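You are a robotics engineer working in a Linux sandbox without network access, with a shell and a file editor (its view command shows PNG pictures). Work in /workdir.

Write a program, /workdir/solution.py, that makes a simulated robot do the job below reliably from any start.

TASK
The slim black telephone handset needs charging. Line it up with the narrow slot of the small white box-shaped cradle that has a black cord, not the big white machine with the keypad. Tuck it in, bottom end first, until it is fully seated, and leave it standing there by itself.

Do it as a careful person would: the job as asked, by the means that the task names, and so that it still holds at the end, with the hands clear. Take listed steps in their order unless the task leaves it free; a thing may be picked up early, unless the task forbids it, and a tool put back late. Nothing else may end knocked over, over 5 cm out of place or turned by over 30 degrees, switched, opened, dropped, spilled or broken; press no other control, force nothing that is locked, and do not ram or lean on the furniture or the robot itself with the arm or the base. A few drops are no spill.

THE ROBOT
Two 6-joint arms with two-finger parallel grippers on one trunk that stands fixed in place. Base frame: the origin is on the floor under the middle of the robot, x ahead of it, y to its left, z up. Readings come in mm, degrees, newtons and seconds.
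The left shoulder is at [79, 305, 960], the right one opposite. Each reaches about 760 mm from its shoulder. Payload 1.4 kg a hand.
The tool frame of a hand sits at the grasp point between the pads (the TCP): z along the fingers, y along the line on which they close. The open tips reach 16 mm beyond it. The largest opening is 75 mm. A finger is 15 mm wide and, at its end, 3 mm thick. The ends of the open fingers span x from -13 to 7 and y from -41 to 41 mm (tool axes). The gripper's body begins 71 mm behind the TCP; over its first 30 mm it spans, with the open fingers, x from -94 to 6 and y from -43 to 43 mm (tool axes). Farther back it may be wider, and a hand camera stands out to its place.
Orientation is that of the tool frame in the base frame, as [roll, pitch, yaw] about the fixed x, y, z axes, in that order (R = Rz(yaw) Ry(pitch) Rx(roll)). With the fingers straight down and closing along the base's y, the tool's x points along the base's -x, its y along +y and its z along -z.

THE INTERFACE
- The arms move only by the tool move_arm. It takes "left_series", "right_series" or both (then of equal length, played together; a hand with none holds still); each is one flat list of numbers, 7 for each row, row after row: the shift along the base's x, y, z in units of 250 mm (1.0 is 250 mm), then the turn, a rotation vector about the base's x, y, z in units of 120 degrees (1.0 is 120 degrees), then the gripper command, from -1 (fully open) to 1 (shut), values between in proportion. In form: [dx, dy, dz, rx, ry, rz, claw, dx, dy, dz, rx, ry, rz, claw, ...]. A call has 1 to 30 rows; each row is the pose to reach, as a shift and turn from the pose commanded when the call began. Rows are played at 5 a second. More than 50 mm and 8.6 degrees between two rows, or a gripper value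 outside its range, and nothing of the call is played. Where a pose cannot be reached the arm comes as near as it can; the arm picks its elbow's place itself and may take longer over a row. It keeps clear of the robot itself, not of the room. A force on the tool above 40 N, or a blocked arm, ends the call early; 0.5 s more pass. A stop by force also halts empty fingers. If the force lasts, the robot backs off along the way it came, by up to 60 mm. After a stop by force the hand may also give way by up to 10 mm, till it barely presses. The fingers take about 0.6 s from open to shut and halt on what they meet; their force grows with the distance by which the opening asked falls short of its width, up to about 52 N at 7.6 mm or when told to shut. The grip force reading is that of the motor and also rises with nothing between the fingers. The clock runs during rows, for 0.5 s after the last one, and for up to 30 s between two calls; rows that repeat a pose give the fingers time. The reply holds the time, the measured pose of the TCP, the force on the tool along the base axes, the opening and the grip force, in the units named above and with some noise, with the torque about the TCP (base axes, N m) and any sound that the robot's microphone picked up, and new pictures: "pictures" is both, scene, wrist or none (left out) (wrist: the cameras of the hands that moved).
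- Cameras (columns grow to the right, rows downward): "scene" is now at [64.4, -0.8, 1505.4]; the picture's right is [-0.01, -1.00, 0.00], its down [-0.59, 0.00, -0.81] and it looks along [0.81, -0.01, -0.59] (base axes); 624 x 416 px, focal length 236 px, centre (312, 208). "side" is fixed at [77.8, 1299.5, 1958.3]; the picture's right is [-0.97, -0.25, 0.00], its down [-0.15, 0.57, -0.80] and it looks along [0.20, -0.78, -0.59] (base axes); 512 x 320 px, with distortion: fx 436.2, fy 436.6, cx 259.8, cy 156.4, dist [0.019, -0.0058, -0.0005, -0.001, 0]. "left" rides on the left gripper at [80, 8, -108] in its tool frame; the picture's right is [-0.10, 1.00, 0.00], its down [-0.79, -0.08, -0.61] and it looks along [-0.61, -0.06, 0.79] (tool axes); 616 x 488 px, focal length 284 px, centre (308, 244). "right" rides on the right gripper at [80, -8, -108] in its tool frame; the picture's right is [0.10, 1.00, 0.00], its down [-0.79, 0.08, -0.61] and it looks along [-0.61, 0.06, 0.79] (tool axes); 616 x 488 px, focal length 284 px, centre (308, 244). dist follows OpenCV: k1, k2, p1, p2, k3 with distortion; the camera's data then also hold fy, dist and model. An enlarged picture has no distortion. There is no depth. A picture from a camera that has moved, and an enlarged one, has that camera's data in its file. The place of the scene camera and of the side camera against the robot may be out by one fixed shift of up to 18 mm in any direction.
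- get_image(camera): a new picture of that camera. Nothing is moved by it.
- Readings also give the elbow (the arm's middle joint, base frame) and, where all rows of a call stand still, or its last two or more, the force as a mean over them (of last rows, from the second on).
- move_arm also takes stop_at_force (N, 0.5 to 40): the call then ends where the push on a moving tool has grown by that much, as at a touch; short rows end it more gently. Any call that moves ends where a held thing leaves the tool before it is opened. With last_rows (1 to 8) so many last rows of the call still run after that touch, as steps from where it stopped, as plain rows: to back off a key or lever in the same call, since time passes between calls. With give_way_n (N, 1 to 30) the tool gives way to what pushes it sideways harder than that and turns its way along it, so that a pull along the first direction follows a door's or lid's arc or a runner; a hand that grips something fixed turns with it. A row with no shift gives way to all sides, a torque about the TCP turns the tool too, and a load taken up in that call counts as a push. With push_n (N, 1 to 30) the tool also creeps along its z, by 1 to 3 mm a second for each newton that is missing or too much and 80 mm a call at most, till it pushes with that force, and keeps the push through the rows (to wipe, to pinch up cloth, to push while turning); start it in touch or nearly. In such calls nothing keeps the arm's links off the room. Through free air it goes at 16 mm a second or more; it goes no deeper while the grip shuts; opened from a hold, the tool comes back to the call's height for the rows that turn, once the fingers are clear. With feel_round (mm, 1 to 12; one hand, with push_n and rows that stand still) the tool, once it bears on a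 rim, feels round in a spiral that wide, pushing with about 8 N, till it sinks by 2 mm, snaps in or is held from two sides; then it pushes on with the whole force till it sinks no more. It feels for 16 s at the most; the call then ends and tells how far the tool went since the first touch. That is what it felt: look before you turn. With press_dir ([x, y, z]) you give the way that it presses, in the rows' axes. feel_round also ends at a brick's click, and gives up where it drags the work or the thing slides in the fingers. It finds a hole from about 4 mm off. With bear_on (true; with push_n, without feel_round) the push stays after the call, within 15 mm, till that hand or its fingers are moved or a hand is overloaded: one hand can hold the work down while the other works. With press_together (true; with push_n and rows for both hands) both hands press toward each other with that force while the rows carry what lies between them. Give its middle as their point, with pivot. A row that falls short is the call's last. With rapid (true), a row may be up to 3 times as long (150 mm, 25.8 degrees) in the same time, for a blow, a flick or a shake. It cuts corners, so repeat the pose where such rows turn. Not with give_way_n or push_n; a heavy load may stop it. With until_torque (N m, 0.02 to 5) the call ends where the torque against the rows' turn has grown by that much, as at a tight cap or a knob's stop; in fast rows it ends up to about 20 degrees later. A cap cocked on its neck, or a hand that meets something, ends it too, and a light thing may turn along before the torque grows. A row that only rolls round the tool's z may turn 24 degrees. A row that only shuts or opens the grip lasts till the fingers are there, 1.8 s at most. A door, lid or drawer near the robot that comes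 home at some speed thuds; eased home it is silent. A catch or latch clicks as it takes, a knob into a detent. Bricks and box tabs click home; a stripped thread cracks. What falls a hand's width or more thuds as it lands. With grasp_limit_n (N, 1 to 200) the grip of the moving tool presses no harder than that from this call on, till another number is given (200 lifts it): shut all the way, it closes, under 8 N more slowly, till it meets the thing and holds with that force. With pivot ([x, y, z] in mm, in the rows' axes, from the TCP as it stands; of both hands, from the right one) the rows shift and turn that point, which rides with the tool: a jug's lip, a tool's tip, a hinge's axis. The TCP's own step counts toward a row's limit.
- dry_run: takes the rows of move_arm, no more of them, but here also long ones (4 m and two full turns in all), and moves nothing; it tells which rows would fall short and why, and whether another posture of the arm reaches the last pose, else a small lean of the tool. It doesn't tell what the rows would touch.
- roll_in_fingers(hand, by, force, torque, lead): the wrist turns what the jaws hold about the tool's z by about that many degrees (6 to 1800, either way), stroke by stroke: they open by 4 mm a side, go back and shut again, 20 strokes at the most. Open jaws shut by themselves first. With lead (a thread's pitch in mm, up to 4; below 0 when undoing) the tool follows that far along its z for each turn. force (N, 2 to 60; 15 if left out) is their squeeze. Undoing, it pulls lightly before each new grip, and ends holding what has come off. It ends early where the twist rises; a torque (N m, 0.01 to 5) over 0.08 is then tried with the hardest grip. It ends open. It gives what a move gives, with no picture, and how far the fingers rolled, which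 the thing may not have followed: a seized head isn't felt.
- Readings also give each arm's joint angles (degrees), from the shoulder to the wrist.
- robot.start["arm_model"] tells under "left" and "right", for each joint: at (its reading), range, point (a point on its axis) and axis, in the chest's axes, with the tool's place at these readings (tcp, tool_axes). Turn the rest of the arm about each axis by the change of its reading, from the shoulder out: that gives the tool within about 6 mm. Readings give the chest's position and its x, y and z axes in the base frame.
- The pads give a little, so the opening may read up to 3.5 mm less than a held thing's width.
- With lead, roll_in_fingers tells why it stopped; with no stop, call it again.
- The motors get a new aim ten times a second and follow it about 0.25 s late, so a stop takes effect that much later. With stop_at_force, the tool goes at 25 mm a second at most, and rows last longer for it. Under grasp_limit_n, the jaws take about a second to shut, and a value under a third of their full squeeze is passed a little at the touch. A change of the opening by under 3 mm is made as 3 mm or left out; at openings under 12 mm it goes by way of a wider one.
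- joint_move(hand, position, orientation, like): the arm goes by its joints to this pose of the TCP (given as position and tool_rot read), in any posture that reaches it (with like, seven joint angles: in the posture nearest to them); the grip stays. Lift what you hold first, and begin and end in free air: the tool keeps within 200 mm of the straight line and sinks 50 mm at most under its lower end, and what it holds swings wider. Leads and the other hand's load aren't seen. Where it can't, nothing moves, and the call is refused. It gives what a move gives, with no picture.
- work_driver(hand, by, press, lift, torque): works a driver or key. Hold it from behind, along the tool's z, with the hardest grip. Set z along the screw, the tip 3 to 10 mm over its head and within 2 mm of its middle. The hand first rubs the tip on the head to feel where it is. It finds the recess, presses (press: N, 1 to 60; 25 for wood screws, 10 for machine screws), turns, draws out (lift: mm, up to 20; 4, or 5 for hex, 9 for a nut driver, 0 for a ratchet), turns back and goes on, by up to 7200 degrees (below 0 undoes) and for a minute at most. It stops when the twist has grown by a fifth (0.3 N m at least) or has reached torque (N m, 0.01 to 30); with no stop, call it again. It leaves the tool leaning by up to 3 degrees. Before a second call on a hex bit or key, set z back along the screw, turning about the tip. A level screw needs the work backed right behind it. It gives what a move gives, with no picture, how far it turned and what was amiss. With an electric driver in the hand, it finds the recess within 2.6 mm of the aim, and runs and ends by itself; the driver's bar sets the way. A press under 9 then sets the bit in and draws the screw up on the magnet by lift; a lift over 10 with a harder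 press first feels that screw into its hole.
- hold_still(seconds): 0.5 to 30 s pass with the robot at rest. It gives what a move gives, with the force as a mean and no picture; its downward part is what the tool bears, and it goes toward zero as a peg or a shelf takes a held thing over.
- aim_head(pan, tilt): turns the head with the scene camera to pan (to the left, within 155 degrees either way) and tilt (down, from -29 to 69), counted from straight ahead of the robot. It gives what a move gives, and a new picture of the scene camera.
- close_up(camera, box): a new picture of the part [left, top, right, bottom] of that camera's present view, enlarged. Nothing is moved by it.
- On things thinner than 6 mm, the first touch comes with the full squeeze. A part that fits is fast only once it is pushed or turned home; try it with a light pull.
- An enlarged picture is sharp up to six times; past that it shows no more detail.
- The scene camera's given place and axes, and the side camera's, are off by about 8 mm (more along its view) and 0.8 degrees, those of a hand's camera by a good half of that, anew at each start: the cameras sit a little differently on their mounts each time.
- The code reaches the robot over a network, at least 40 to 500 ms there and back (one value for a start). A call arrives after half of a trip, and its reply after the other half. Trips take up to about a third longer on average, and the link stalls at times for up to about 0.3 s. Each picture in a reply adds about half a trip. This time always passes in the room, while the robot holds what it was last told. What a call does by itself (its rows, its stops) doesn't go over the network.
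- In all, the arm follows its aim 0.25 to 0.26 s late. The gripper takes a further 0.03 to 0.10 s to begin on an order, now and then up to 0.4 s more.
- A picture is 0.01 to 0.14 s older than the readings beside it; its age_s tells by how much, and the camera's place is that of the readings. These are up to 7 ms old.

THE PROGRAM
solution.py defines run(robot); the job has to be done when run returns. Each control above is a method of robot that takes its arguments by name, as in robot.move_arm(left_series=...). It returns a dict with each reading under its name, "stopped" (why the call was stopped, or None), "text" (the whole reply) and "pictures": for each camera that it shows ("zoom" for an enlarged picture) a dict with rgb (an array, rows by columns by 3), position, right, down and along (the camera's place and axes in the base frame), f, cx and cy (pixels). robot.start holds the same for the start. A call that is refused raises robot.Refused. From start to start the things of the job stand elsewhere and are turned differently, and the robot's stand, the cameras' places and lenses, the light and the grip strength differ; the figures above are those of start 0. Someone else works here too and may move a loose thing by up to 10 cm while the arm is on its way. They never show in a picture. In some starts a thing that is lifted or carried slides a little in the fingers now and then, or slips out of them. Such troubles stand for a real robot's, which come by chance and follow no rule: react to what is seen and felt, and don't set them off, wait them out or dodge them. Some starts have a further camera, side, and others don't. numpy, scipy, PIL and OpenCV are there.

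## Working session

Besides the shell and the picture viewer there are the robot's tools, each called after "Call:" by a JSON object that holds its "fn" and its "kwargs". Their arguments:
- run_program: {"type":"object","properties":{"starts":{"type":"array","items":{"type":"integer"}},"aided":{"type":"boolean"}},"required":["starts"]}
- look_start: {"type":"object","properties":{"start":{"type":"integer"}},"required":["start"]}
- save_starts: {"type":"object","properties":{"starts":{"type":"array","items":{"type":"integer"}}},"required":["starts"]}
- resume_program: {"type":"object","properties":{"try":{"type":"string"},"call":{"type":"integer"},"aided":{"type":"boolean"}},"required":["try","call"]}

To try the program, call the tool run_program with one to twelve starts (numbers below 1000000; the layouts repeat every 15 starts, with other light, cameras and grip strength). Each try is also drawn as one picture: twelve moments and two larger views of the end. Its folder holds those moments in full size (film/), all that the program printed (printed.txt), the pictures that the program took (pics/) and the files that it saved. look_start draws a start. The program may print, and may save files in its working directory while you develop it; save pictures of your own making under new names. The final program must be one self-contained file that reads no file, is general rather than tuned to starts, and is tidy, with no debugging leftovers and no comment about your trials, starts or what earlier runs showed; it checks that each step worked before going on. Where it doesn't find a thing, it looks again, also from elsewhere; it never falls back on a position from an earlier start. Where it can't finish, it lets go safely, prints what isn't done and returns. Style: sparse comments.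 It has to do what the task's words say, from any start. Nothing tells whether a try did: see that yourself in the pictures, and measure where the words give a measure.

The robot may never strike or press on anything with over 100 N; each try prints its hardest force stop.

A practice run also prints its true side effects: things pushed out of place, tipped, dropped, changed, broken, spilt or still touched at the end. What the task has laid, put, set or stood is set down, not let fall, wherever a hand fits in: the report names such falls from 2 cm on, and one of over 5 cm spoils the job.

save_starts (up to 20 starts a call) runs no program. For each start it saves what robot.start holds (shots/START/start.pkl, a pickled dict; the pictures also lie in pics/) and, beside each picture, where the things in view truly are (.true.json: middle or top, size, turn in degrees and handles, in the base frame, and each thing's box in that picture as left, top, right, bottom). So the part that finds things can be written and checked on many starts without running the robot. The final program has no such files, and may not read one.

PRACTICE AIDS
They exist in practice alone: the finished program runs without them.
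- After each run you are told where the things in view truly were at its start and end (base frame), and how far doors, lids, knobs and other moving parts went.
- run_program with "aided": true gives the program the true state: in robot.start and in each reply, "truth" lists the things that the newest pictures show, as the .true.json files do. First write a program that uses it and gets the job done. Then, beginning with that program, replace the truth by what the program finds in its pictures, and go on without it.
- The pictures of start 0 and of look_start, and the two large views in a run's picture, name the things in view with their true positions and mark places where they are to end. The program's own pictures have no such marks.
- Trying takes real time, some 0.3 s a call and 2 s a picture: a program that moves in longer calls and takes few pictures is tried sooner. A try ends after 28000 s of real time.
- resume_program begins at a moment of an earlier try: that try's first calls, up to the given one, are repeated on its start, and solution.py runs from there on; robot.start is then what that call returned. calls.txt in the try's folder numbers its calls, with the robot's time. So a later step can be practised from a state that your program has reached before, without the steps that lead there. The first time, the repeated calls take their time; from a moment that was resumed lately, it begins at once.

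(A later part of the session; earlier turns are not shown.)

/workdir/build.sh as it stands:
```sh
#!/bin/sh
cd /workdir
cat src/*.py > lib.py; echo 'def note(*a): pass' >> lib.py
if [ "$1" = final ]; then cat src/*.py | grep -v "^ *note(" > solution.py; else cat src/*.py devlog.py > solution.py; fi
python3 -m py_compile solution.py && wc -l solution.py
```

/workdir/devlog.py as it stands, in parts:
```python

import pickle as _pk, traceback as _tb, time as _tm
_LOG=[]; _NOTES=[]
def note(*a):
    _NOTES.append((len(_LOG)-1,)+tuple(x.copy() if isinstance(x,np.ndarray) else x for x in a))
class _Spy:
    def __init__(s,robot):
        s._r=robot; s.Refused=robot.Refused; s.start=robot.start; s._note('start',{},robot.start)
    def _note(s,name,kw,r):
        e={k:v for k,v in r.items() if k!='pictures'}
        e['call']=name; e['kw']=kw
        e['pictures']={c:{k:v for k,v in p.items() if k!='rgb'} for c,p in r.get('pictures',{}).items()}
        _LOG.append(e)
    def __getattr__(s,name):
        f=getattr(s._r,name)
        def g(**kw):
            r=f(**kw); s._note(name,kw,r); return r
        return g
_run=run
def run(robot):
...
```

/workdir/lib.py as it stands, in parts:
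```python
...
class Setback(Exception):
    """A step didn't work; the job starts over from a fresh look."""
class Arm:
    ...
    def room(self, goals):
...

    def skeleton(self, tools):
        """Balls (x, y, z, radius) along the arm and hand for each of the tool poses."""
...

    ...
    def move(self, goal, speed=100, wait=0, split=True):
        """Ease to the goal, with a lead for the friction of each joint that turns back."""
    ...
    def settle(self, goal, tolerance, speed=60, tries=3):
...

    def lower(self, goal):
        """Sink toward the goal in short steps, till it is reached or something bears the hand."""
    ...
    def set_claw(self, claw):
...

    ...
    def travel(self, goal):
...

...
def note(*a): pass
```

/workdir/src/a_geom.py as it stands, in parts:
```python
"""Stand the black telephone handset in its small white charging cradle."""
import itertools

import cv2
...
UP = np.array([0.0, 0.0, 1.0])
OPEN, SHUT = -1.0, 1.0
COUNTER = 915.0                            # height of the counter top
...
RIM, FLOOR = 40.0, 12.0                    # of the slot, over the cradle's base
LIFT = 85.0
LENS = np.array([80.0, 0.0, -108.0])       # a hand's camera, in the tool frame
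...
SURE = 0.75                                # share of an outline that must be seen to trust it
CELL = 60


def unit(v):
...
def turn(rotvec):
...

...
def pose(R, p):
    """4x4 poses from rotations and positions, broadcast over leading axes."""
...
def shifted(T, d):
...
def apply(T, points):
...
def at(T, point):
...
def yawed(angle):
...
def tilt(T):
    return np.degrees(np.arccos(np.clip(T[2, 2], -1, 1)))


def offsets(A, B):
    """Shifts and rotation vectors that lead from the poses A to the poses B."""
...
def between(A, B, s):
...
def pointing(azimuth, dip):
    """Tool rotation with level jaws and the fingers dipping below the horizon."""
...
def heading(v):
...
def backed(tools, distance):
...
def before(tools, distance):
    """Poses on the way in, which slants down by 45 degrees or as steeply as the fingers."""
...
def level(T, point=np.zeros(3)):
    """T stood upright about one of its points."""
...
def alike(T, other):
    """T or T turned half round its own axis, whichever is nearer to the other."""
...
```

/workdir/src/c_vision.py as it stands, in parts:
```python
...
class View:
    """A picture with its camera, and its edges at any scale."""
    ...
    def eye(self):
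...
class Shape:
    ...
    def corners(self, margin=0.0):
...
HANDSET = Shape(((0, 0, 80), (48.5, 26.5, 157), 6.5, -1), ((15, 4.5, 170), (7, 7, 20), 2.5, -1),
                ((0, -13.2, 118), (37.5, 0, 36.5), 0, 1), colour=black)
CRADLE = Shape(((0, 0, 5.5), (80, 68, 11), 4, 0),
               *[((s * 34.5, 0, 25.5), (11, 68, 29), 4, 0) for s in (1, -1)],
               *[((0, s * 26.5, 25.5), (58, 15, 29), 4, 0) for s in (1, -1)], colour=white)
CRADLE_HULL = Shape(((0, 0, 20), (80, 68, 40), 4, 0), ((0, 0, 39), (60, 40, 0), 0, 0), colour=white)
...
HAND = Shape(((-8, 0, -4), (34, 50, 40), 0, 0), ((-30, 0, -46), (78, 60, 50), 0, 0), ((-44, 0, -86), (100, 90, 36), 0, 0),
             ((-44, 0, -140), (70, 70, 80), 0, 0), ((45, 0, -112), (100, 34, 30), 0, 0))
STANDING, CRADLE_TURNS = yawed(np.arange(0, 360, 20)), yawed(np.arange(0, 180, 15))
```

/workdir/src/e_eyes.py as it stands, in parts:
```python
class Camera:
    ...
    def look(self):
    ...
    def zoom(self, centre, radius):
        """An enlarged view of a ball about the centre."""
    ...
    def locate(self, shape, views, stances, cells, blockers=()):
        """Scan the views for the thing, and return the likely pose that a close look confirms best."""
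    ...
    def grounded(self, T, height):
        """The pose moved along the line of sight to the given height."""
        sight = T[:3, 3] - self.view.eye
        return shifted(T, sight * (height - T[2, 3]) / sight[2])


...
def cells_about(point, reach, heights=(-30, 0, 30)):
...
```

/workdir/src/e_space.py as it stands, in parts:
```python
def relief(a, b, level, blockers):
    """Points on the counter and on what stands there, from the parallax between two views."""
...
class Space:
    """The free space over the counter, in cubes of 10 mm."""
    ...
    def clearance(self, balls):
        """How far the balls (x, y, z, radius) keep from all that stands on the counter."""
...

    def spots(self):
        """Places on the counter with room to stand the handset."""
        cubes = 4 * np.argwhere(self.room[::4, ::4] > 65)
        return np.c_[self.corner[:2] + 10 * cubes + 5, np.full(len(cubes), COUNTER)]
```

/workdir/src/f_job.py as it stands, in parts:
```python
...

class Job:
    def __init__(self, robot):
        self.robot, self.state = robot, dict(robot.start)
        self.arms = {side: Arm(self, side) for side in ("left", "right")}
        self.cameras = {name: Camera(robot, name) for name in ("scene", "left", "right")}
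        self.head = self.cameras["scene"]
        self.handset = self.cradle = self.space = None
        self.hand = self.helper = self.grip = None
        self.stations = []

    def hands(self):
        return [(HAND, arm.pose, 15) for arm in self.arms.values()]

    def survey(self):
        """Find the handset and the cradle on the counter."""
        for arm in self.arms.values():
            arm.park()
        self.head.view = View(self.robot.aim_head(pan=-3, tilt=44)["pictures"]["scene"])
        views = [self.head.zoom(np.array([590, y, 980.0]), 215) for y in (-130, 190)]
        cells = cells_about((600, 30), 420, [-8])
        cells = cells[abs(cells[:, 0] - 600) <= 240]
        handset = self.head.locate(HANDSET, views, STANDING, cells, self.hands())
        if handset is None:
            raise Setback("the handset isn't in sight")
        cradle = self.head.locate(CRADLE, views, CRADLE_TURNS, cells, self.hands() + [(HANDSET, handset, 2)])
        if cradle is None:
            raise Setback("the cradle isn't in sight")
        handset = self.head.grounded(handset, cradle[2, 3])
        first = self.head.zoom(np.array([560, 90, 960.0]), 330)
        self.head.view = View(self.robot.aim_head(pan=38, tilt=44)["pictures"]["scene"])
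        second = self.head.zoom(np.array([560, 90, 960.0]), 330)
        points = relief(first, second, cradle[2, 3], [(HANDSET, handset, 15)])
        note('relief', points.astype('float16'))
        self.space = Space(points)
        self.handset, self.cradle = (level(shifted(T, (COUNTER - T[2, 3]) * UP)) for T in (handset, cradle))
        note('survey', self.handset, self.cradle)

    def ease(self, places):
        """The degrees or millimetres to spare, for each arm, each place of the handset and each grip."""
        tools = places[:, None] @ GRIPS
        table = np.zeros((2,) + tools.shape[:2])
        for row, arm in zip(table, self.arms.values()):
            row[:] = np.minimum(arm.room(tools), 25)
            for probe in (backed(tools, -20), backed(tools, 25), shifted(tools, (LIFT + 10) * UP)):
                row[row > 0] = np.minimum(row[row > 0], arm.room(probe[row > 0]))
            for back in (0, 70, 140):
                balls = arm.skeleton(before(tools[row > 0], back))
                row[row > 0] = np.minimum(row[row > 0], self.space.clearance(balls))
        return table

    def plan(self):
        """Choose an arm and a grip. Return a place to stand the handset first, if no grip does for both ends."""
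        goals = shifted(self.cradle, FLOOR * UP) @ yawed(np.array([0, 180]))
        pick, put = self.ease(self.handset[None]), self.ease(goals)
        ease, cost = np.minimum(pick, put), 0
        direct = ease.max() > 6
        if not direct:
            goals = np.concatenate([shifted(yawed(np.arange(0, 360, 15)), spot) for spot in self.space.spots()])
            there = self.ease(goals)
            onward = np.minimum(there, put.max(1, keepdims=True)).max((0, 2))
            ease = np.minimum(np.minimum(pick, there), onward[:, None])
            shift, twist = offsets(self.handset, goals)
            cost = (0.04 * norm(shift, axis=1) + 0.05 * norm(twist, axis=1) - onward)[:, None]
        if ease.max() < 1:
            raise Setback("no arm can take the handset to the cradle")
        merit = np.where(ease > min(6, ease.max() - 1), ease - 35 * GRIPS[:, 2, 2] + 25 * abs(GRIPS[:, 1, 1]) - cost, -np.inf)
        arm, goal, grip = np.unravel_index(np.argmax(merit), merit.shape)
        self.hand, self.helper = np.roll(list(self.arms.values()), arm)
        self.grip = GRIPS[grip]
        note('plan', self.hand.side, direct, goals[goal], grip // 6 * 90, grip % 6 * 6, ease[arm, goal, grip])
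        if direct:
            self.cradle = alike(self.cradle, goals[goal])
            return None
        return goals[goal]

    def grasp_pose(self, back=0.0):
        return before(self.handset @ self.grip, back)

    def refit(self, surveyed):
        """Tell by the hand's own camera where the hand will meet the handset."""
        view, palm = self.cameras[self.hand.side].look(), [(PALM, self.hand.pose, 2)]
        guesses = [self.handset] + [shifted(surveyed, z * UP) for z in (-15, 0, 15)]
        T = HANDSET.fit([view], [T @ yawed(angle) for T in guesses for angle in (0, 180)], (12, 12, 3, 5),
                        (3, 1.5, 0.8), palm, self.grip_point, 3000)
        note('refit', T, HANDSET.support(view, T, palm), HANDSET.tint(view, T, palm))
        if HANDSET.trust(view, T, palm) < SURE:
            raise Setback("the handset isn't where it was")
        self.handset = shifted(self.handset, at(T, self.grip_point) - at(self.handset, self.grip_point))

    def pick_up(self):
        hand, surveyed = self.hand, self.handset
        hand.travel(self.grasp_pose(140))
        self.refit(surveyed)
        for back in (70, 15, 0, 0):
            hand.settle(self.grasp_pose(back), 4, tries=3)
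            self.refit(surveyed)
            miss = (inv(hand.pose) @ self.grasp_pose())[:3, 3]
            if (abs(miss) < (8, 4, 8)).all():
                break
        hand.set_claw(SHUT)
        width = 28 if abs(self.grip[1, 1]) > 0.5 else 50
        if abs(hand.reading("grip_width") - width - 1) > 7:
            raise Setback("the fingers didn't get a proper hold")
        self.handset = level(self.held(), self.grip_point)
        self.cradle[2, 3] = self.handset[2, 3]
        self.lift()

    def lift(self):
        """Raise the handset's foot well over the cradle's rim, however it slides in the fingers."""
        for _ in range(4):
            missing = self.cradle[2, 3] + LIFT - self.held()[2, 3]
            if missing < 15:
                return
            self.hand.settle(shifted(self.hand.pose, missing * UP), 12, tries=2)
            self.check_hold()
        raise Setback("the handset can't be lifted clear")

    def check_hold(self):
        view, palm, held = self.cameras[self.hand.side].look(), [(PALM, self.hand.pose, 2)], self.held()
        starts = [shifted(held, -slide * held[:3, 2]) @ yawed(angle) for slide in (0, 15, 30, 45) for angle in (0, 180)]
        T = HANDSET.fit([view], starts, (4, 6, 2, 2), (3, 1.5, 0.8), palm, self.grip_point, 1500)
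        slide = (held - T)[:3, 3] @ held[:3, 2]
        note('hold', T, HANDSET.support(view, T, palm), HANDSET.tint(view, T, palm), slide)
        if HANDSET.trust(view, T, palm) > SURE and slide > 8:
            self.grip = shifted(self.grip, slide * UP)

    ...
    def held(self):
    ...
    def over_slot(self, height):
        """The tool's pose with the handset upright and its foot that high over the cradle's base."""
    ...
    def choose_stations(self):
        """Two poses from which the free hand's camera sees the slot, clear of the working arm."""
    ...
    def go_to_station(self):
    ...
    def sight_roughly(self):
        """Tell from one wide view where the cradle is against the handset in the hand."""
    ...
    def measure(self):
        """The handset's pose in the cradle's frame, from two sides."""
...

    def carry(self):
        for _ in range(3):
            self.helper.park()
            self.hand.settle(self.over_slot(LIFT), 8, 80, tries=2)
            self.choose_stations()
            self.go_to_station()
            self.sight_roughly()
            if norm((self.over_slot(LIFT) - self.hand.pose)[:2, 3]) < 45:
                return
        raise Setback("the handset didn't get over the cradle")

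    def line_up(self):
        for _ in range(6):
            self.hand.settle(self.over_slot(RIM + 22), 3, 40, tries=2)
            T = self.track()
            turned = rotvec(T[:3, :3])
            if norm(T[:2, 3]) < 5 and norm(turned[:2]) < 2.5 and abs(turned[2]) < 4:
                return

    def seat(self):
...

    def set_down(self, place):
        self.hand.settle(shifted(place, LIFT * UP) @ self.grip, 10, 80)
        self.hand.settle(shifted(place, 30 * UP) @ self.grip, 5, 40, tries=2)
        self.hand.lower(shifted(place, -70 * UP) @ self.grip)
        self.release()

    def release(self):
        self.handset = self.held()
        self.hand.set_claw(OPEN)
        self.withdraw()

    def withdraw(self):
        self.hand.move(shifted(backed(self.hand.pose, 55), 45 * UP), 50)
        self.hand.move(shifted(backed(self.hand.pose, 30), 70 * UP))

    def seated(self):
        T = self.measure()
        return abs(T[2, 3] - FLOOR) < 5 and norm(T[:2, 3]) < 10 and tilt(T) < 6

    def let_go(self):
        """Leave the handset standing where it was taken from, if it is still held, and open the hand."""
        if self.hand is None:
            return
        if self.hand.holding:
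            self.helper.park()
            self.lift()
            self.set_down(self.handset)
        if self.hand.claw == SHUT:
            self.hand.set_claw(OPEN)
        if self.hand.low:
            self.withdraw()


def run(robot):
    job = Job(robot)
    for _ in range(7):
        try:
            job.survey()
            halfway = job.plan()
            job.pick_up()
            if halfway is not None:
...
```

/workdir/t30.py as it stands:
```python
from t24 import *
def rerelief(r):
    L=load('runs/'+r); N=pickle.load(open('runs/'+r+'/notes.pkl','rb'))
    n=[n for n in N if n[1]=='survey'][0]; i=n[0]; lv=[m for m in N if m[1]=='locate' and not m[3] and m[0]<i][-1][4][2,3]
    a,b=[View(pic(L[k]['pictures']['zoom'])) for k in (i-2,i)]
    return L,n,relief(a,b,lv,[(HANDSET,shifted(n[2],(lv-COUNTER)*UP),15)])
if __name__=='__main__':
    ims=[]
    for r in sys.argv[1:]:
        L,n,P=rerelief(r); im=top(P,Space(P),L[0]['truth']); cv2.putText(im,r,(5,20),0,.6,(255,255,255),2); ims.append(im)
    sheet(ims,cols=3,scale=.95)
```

```bash
cd /workdir && cp -r src /tmp/src_v1 && python3 - <<'E'
def sub(f,a,b):
    s=open(f).read(); assert a in s,(f,a); open(f,'w').write(s.replace(a,b))
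sub('src/a_geom.py','return np.degrees(np.arccos(np.clip(T[2, 2], -1, 1)))','return np.degrees(np.arccos(np.clip(T[..., 2, 2], -1, 1)))')
sub('src/c_vision.py','STANDING, CRADLE_TURNS = yawed(np.arange(0, 360, 20)), yawed(np.arange(0, 180, 15))\n','''STANDING, CRADLE_TURNS = yawed(np.arange(0, 360, 20)), yawed(np.arange(0, 180, 15))
END_OVER_END = pose(turn((0, 180, 0)), (0, 0, 160))
SPINE = np.outer((10, 45, 80, 115, 150), UP)


def underside(handset):
    return apply(handset, HANDSET.corners()[0])[:, 2].min()


def fallen(side, lean):
    """The handset tipped over one of its four sides, with its middle over the origin."""
    T = pose(turn((lean, 0, 0)), np.zeros(3)) @ yawed(side)
    return shifted(T, -np.r_[at(T, 80 * UP)[:2], underside(T)])
''')
s=open('src/e_space.py').read()
s=s[:s.index('    def spots(self):')]+'''    def places(self, stance):
        """Poses of the handset in this stance, wherever the counter has room for it."""
        spots = np.c_[self.corner[:2] + 40 * np.argwhere(self.room[::4, ::4] > 60) + 5]
        T = shifted(yawed(np.arange(0, 360, 15))[:, None] @ stance, np.c_[spots, np.full(len(spots), COUNTER)])
        cubes = np.moveaxis((apply(T, SPINE) - self.corner)[..., :2] / 10 - 0.5, -1, 0)
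        return T[ndimage.map_coordinates(self.room, cubes, order=1).min(-1) > 55]


def side_grip(side, dip):
    """A hold on the standing handset, as near to its middle as the camera under the hand allows."""
    R = pointing(side, dip)
    return pose(R, np.clip(65 - (R @ LENS)[2], 115, 135) * UP)


SIDES = (0, 90, 180, 270)
SIDE_GRIPS = np.array([side_grip(side, dip) for side in SIDES for dip in (-10, 0, 6, 12, 18, 24, 30)])
TOP_GRIPS = np.array([end @ pose(pointing(side, dip), height * UP) for end in (np.eye(4), END_OVER_END)
                      for side in SIDES for dip in (-40, -30, -15, 0) for height in (35, 80, 125)])
GRIPS = np.r_[SIDE_GRIPS, TOP_GRIPS]


class Planner:
    """Chooses arm and grip, and a place to put the handset first if no one grip serves from here to the cradle."""

    def __init__(self, arms, space):
        self.arms, self.space = arms, space

    def ease(self, places):
        """The degrees or millimetres to spare for each arm, place and grip, in taking and in putting down."""
        tools, lying = places[:, None] @ GRIPS, tilt(places)[:, None] > 45
        sound = ((lying | (np.arange(len(GRIPS)) < len(SIDE_GRIPS))) & (abs(tools[..., 2, 1]) < 0.45)
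                 & (tools[..., 2, 2] < np.where(lying, -0.7, 0.2)))
        margin = np.broadcast_to(np.where(lying, 0.5, 1), sound.shape)[..., None]
        probes = [tools, backed(tools, -20 * margin), backed(tools, 25 * margin), shifted(tools, (LIFT + 10) * margin * UP)]
        table = np.array([np.where(sound, 25.0, 0)] * 2)
        for row, arm in zip(table, self.arms):
            for probe in probes:
                row[row > 0] = np.minimum(row[row > 0], arm.room(probe[row > 0]))
            for back in (0, 70, 140):
                balls = arm.skeleton(before(tools[row > 0], back))
                row[row > 0] = np.minimum(row[row > 0], self.space.clearance(balls))
        return np.where(tools[..., 2, 2] < 0.05, table, 0), table

    def halfway_places(self, handset):
        stances = [np.eye(4)]
        if tilt(handset) > 45:
            stances.append(max((fallen(side, 90) for side in SIDES), key=lambda T: T[2, :3] @ handset[2, :3]))
        return np.concatenate([self.space.places(stance) for stance in stances])

    def plan(self, handset, cradle):
        """The arm's index, the grip, where the handset goes next, and whether that is the cradle."""
        places = shifted(cradle, FLOOR * UP) @ yawed(np.array([0, 180]))
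        pick, (take, put) = self.ease(handset[None])[0], self.ease(places)
        if np.minimum(pick, put).max() <= 6:
            places = np.r_[places, self.halfway_places(handset)]
            take, put = self.ease(places)
        tools, direct = handset @ GRIPS, np.arange(len(places)) < 2
        shift, twist = offsets(handset, places)
        comfort = (25 * abs(GRIPS[:, 1, 1]) - 35 * tools[:, 2, 2] - 0.1 * abs(GRIPS[:, 2, 3] - 80)
                   - (~direct * (0.04 * norm(shift, axis=1) + 0.05 * norm(twist, axis=1)))[:, None])
        for enough in (6, 0.5):
            worth = np.where(direct, 25.0, 0)
            for _ in range(4):
                ease = np.minimum(np.minimum(pick, put), worth[:, None])
                if ease.max() > enough:
                    merit = np.where(ease > enough, ease + worth[:, None] + comfort, -np.inf)
                    arm, place, grip = np.unravel_index(np.argmax(merit), merit.shape)
                    note('plan', arm, _, places[place], inv(GRIPS[grip])[:3, 3], tools[grip, :3, 2], ease[arm, place, grip])
                    return arm, GRIPS[grip], places[place], direct[place]
                onward = np.minimum(put, worth[:, None]).max(1, keepdims=True)
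                worth = np.maximum(worth, np.minimum(take, onward).max((0, 2)))
        raise Setback("no arm can take the handset to the cradle")
'''
open('src/e_space.py','w').write(s)

s=open('src/f_job.py').read()
a=s.index('    def grasp_pose('); b=s.index('    def check_hold('); c=s.index('    def carry(self)'); d=s.index('    def line_up('); e=s.index('    def set_down(')
head='''

class Job:
    def __init__(self, robot):
        self.robot, self.state = robot, dict(robot.start)
        self.arms = [Arm(self, side) for side in ("left", "right")]
        self.cameras = {name: Camera(robot, name) for name in ("scene", "left", "right")}
        self.head = self.cameras["scene"]
        self.handset = self.cradle = self.space = None
        self.hand = self.helper = self.grip = None
        self.stations = []

    def hands(self):
        return [(HAND, arm.pose, 15) for arm in self.arms]

    def park(self):
        for arm in self.arms:
            arm.park()

    def aim_head(self, pan):
        self.head.view = View(self.robot.aim_head(pan=pan, tilt=44)["pictures"]["scene"])

    def lookouts(self):
        """Cameras aimed at the counter: first that of the head, then those of the hands."""
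        self.aim_head(-3)
        yield self.head
        for arm in self.arms[::-1]:
            arm.travel(pose(pointing(-15 * arm.sign, 70), (400, 190 * arm.sign, 1190)))
            self.cameras[arm.side].look()
            yield self.cameras[arm.side]
            arm.park()

    def search(self, camera):
        """The handset and the cradle as this camera sees them, each None if it isn't found."""
        views = [camera.zoom(np.array([590, y, 980.0]), 215) for y in (-130, 190)]
        cells = cells_about((600, 30), 420, [-8])
        cells = cells[abs(cells[:, 0] - 600) <= 240]
        handset = camera.locate(HANDSET, views, STANDING, cells, self.hands())
        blockers = self.hands() + ([] if handset is None else [(HANDSET, handset, 2)])
        cradle = camera.locate(CRADLE, views, CRADLE_TURNS, cells, blockers)
        if handset is None and cradle is not None:
            handset = camera.locate(HANDSET, views, STANDING, cells, blockers + [(CRADLE_HULL, cradle, 0)])
        return handset, cradle

    def survey(self):
        """Find the handset, the cradle and the free space on the counter."""
        self.park()
        known = None
        for camera in self.lookouts():
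            handset, cradle = self.search(camera)
            if cradle is not None and known is None:
                known = level(cradle)
            if cradle is not None and handset is not None:
                break
        else:
            raise Setback(f"the {'cradle' if known is None else 'handset'} isn't in sight")
        handset = camera.grounded(handset, cradle[2, 3])
        if camera is not self.head:
            handset = alike(known, cradle) @ inv(cradle) @ handset
        if tilt(handset) < 10:
            handset = level(handset)
        self.park()
        views = []
        for pan in (-3, 38):
            self.aim_head(pan)
            views.append(self.head.zoom(np.array([560, 90, 960.0]), 330))
        points = relief(*views, known[2, 3], [(HANDSET, handset, 15)])
        note('relief', points.astype('float16'))
        self.space = Space(points)
        self.handset, self.cradle = (shifted(T, (COUNTER - known[2, 3]) * UP) for T in (handset, known))
        note('survey', self.handset, self.cradle)

    def plan(self):
        """Choose an arm and a grip; return the place to put the handset first, or None for the cradle."""
        arm, self.grip, place, direct = Planner(self.arms, self.space).plan(self.handset, self.cradle)
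        self.hand, self.helper = self.arms[arm], self.arms[1 - arm]
        if self.lying:
            self.grip = shifted(self.grip, 7 * self.handset[2, :3])
        if direct:
            self.cradle = alike(self.cradle, place)
        return None if direct else place

    @property
    def lying(self):
        return tilt(self.handset) > 45

'''
mid=s[a:b].replace('''        self.handset = level(self.held(), self.grip_point)
        self.cradle[2, 3] = self.handset[2, 3]
''','''        self.handset = self.held() if self.lying else level(self.held(), self.grip_point)
        self.cradle[2, 3] = underside(self.handset)
''').replace("LIFT - self.held()[2, 3]","LIFT - underside(self.held())")
carry='''    def convey(self, goal):
        """Bring the handset to the tool pose, no higher than it takes to pass over what stands in the way."""
        way = shifted(between(self.hand.pose, goal, np.linspace(0, 1, 9)), (COUNTER - self.cradle[2, 3]) * UP)
        for height in (0, 50, 100, 150):
            tools = shifted(way, height * UP)
            handset = np.insert(apply(tools @ inv(self.grip), SPINE), 3, 25, axis=2)
            clear = self.space.clearance(np.concatenate([self.hand.skeleton(tools), handset], 1))
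            if clear.min() >= min(10, clear[0], clear[-1]):
                break
        note('convey', height, clear)
        if height:
            self.hand.move(shifted(self.hand.pose, height * UP))
            self.hand.move(shifted(goal, height * UP), 80)
        self.hand.settle(goal, 8, 80, tries=2)

    def carry(self):
        for _ in range(3):
            self.helper.park()
            self.convey(self.over_slot(LIFT))
            self.choose_stations()
            self.go_to_station()
            self.sight_roughly()
            if norm((self.over_slot(LIFT) - self.hand.pose)[:2, 3]) < 45:
                return
        raise Setback("the handset didn't get over the cradle")

'''
tail='''    def set_down(self, place):
        place = shifted(place, (self.cradle[2, 3] - underside(place)) * UP)
        self.convey(shifted(place, LIFT * UP) @ self.grip)
        self.hand.settle(shifted(place, 35 * UP) @ self.grip, 5, 40, tries=2)
        self.hand.lower(shifted(place, -70 * UP) @ self.grip)
        self.release()

    def release(self):
        self.handset = self.held()
        self.hand.set_claw(OPEN)
        self.withdraw()

    def withdraw(self):
        self.hand.move(before(self.hand.pose, 70), 50)
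        self.hand.move(shifted(before(self.hand.pose, 40), 40 * UP))

    def seated(self):
        T = self.measure()
        return abs(T[2, 3] - FLOOR) < 5 and norm(T[:2, 3]) < 10 and tilt(T) < 6

    def already_seated(self):
        if self.lying or norm((self.handset - self.cradle)[:2, 3]) > 35:
            return False
        self.handset = shifted(self.cradle, FLOOR * UP)
        self.choose_stations()
        self.go_to_station()
        seated = self.seated()
        self.helper.park()
        return seated

    def attempt(self):
        """One round from a fresh look; true if the handset stands seated at its end."""
        self.survey()
        halfway = self.plan()
        if halfway is None and self.already_seated():
            return True
        self.pick_up()
        if halfway is not None:
            self.set_down(halfway)
            return False
        self.carry()
        self.seat()
        self.release()
        return self.seated()

    def let_go(self):
        """Put the handset back where it was taken from, if it is still held, and get the hand clear."""
        if self.hand is None:
            return
        if self.hand.holding:
            self.helper.park()
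            self.lift()
            self.set_down(self.handset)
        if self.hand.claw == SHUT:
            self.hand.set_claw(OPEN)
        if self.hand.low:
            self.withdraw()


def run(robot):
    job, done = Job(robot), False
    for _ in range(ROUNDS):
        try:
            job.let_go()
            done = done or job.attempt()
            if done:
                job.park()
                break
        except (Setback, robot.Refused) as setback:
            print(f"Setback: {setback}.")
            note('setback', str(setback))
    else:
        with contextlib.suppress(Setback, robot.Refused):
            job.let_go()
            job.park()
    print("The handset stands in its cradle." if done else "Not done: the handset isn't seated in its cradle.")
'''
open('src/f_job.py','w').write(head+mid+s[b:c]+carry+s[d:e]+tail)
sub('src/a_geom.py','import itertools\n','import contextlib\nimport itertools\n')
sub('src/a_geom.py','CELL = 60\n','CELL = 60\nROUNDS = 8\n')
sub('src/e_eyes.py','''        """The pose moved along the line of sight to the given height."""
        sight = T[:3, 3] - self.view.eye
        return shifted(T, sight * (height - T[2, 3]) / sight[2])''','''        """The handset's pose moved along the line of sight till it rests at the given height."""
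        sight = T[:3, 3] - self.view.eye
        return shifted(T, sight * (height - underside(T)) / sight[2])''')
E
./build.sh; cat > t33.py <<'E'
from t30 import *
lib.note=lambda *a: print('   ',' '.join(fmt(x) for x in a))
for r in sys.argv[1:]:
    L,n,P=rerelief(r)
    class R: start=L[0]
    job=Job(R); job.cradle=n[3].copy(); job.space=Space(P); print(r,fmt(n[2]))
    for k,H in enumerate([n[2]]+[shifted(yawed(heading(n[2][:3,0])+a)@shifted(fallen(0,90),np.array([0,-110,0])),n[2][:3,3]) for a in (0,180)]):
        job.handset=H; t=time.time()
        if k: print('  lying',at(H,80*UP),round(heading(H[:3,2])))
        try: job.plan()
        except Setback as e: print('    ',e)
    print('    %.1fs'%(time.time()-t))
E
python3 t33.py 015_start10{0,1,2,3,4,5,6,7,8,9} 015_start11{0,1} 014_start67 014_start62 2>&1 | cut -c1-150
```

```text
1113 solution.py
015_start100 <629.8 64.0 915.0 y49 t0.0,0.0>
    plan 1 0 <612.0 -216.8 927.0 y-0 t0.0,0.0> [132.5   0.   13.9] [ 0.7  0.8 -0.1] 21.44
  lying [713.   -8.  928.2] -41
     no arm can take the handset to the cradle
  lying [546.6 136.  928.2] 139
     no arm can take the handset to the cradle
    7.8s
015_start101 <593.3 154.3 915.0 y136 t0.0,0.0>
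    plan 1 1 <595.0 95.0 915.0 y135 t0.0,0.0> [135.   0.  -0.] [0.7 0.7 0. ] 22.96
  lying [670.2 233.  928.2] 46
     no arm can take the handset to the cradle
  lying [516.4  75.7 928.2] -134
    plan 1 2 <544.3 55.0 928.2 y-60 t45.0,-77.9> [-61.3   0.   51.4] [ 0.4  0.5 -0.8] 8.68
    9.2s
015_start102 <440.7 -85.8 915.0 y76 t0.0,0.0>
    plan 1 0 <555.2 -124.5 927.0 y-0 t0.0,0.0> [99.6  0.  57.5] [ 0.2  0.8 -0.5] 25.00
  lying [ 547.4 -112.5  928.2] -14
    plan 1 2 <515.0 -65.0 928.2 y180 t-90.0,0.0> [ 26.8  -0.  -22.5] [ 0.6 -0.2 -0.8] 5.13
  lying [334.  -59.2 928.2] 166
    plan 1 1 <435.0 -25.0 915.0 y180 t0.0,0.0> [99.6 -0.  57.5] [ 0.5 -0.1 -0.9] 11.23
    13.1s
015_start103 <585.3 60.4 915.0 y-138 t0.0,0.0>
    plan 1 0 <554.4 -176.4 927.0 y179 t0.0,0.0> [109.4  -0.   35.5] [ 0.7  0.6 -0.3] 25.00
  lying [512.2 142.6 928.2] 132
    plan 0 3 <592.3 74.3 928.2 y-105 t-23.3,-86.9> [-30.3   0.   17.5] [ 0.3 -0.4 -0.9] 1.07
  lying [658.4 -21.8 928.2] -48
     no arm can take the handset to the cradle
    8.6s
015_start104 <573.6 79.7 915.0 y32 t0.0,0.0>
    plan 1 0 <533.1 -165.4 927.0 y-1 t0.0,0.0> [109.4   0.   35.5] [ 0.8  0.5 -0.3] 25.00
  lying [631.7 -13.7 928.2] -58
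     no arm can take the handset to the cradle
  lying [515.5 173.1 928.2] 122
     no arm can take the handset to the cradle
    5.9s
015_start105 <532.7 -81.1 915.0 y-137 t0.0,0.0>
    plan 1 0 <610.1 -169.3 927.0 y-180 t0.0,0.0> [99.6 -0.  57.5] [ 0.6  0.6 -0.5] 24.27
  lying [457.1  -1.3 928.2] 133
     no arm can take the handset to the cradle
  lying [ 608.4 -161.   928.2] -47
     no arm can take the handset to the cradle
    8.8s
015_start106 <589.9 -79.7 915.0 y-48 t0.0,0.0>
    plan 0 0 <567.9 -147.8 927.0 y-45 t0.0,0.0> [132.5   0.   13.9] [ 0.7 -0.7 -0.1] 21.77
  lying [ 508.4 -153.5  928.2] -138
     no arm can take the handset to the cradle
  lying [671.5  -5.8 928.2] 42
     no arm can take the handset to the cradle
    8.1s
015_start107 <609.9 124.7 915.0 y-21 t0.0,0.0>
    plan 0 0 <542.4 -51.8 927.0 y0 t0.0,0.0> [118.2   0.   25.1] [ 0.9 -0.3 -0.2] 25.00
  lying [570.8  21.8 928.2] -111
     no arm can take the handset to the cradle
  lying [649.  227.5 928.2] 69
     no arm can take the handset to the cradle
    8.1s
015_start108 <634.1 -29.0 915.0 y-105 t0.0,0.0>
    plan 1 0 <551.5 -227.6 927.0 y179 t0.0,0.0> [135.  -0.  -0.] [0.3 1.  0. ] 17.63
  lying [527.9  -0.1 928.2] 165
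    plan 0 2 <624.3 -105.0 928.2 y-120 t-45.0,-77.9> [-95.8   0.   80.3] [ 0.6 -0.2 -0.8] 1.12
  lying [740.2 -57.9 928.2] -15
     no arm can take the handset to the cradle
    7.0s
015_start109 <551.8 -22.9 915.0 y-142 t0.0,0.0>
    plan 1 0 <546.7 -166.1 927.0 y-180 t0.0,0.0> [99.6 -0.  57.5] [ 0.7  0.5 -0.5] 25.00
  lying [483.8  63.5 928.2] 128
    plan 0 3 <552.3 74.3 928.2 y-105 t-23.3,-86.9> [-30.3   0.   17.5] [ 0.3 -0.4 -0.9] 1.28
  lying [ 619.8 -109.4  928.2] -52
     no arm can take the handset to the cradle
    7.6s
015_start110 <707.4 -165.3 915.0 y167 t0.0,0.0>
    plan 1 0 <608.6 -213.9 927.0 y-180 t0.0,0.0> [132.5  -0.   13.9] [ 1.  -0.2 -0.1] 24.52
  lying [731.3 -57.9 928.2] 77
     no arm can take the handset to the cradle
  lying [ 683.5 -272.7  928.2] -103
     no arm can take the handset to the cradle
    5.7s
015_start111 <543.8 -2.7 915.0 y40 t0.0,0.0>
    plan 1 0 <548.9 -148.7 927.0 y0 t0.0,0.0> [99.6  0.  57.5] [ 0.7  0.6 -0.5] 25.00
  lying [613.8 -87.6 928.2] -50
     no arm can take the handset to the cradle
  lying [473.8  82.2 928.2] 130
    plan 0 3 <584.3 55.0 928.2 y-120 t-45.0,-77.9> [-30.3   0.   17.5] [ 0.3 -0.4 -0.9] 7.29
    7.6s
014_start67 <521.1 159.6 915.0 y87 t0.0,0.0>
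    plan 1 0 <543.0 -106.6 927.0 y1 t0.0,0.0> [135.   0.   0.] [0.1 1.  0. ] 20.08
  lying [631.  153.7 928.2] -3
     no arm can take the handset to the cradle
  lying [411.3 165.6 928.2] 177
    plan 0 2 <544.3 95.0 928.2 y-60 t45.0,-77.9> [-26.8   0.   22.5] [ 0.6 -0.  -0.8] 10.64
    10.8s
014_start62 <638.4 137.2 915.0 y-21 t0.0,0.0>
    plan 0 0 <568.0 -40.0 927.0 y0 t0.0,0.0> [118.2   0.   25.1] [ 0.9 -0.4 -0.2] 25.00
  lying [598.3  34.8 928.2] -111
     no arm can take the handset to the cradle
  lying [678.5 239.6 928.2] 69
     no arm can take the handset to the cradle
    11.5s
```

```bash
cd /workdir && cat > t34.py <<'E'
from t30 import *
rng=np.random.default_rng(0); tot=np.zeros(7)
for r in ['015_start1%02d'%k for k in range(12)]+['014_start67','014_start62']:
    L,n,P=rerelief(r)
    class R: start=L[0]
    job=Job(R); S=Space(P); pl=Planner(job.arms,S); free=Planner(job.arms,Space(P[:0]+0)); free.space.distance[:]=99
    H=np.array([shifted(yawed(heading(n[2][:3,0])+a+rng.normal()*25)@shifted(fallen(0,90),np.array([0,-rng.uniform(90,125),0])),n[2][:3,3]) for a in (0,180)*10])
    mid=at(H,80*UP); clear=S.clearance(np.insert(apply(H,SPINE),3,22,axis=2))>0
    H=H[clear]; 
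    if not len(H): print(r,'all lean'); continue
    e=pl.ease(H)[0]; f=free.ease(H)[0]; h=GRIPS[:,2,3]; flip=GRIPS[:,2,0]>0
    row=[20,len(H),(f.max((0,2))>.5).sum(),(e.max((0,2))>.5).sum(),(e[...,h>110].max((0,2))>.5).sum(),(e[...,~flip&(h<100)].max((0,2))>.5).sum(),(e[0][:,~flip&(h<100)].max(1)>.5).sum()]
    tot+=row; print(r,row[1:],end='; ') if 0 else None
print('n, flat, reachable, +clear, top-end, handover-able, by left',tot)
E
python3 t34.py
```

```text
n, flat, reachable, +clear, top-end, handover-able, by left [280. 166.  81.  75.  49.  24.   9.]
```

```bash
cd /workdir && python3 - <<'E'
def sub(f,a,b):
    s=open(f).read(); assert a in s,(f,a); open(f,'w').write(s.replace(a,b))
f='src/f_job.py'
sub(f,"        self.stations = []\n","        self.stations, self.engaged = [], False\n")
sub(f,"        hand.travel(self.grasp_pose(140))\n","        hand.travel(self.grasp_pose(140))\n        self.engaged = True\n")
sub(f,"        self.hand.move(shifted(before(self.hand.pose, 40), 40 * UP))\n","        self.hand.move(shifted(before(self.hand.pose, 40), 40 * UP))\n        self.engaged = False\n")
sub(f,"""        if self.hand is None:
            return
        if self.hand.holding:
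            self.helper.park()
            self.lift()
            self.set_down(self.handset)
        if self.hand.claw == SHUT:
            self.hand.set_claw(OPEN)
        if self.hand.low:
            self.withdraw()
""","""        if self.engaged and self.hand.holding:
            self.helper.park()
            self.lift()
            self.set_down(self.handset)
        elif self.engaged:
            self.release()
""")
E
./build.sh
```

```text
1111 solution.py
```

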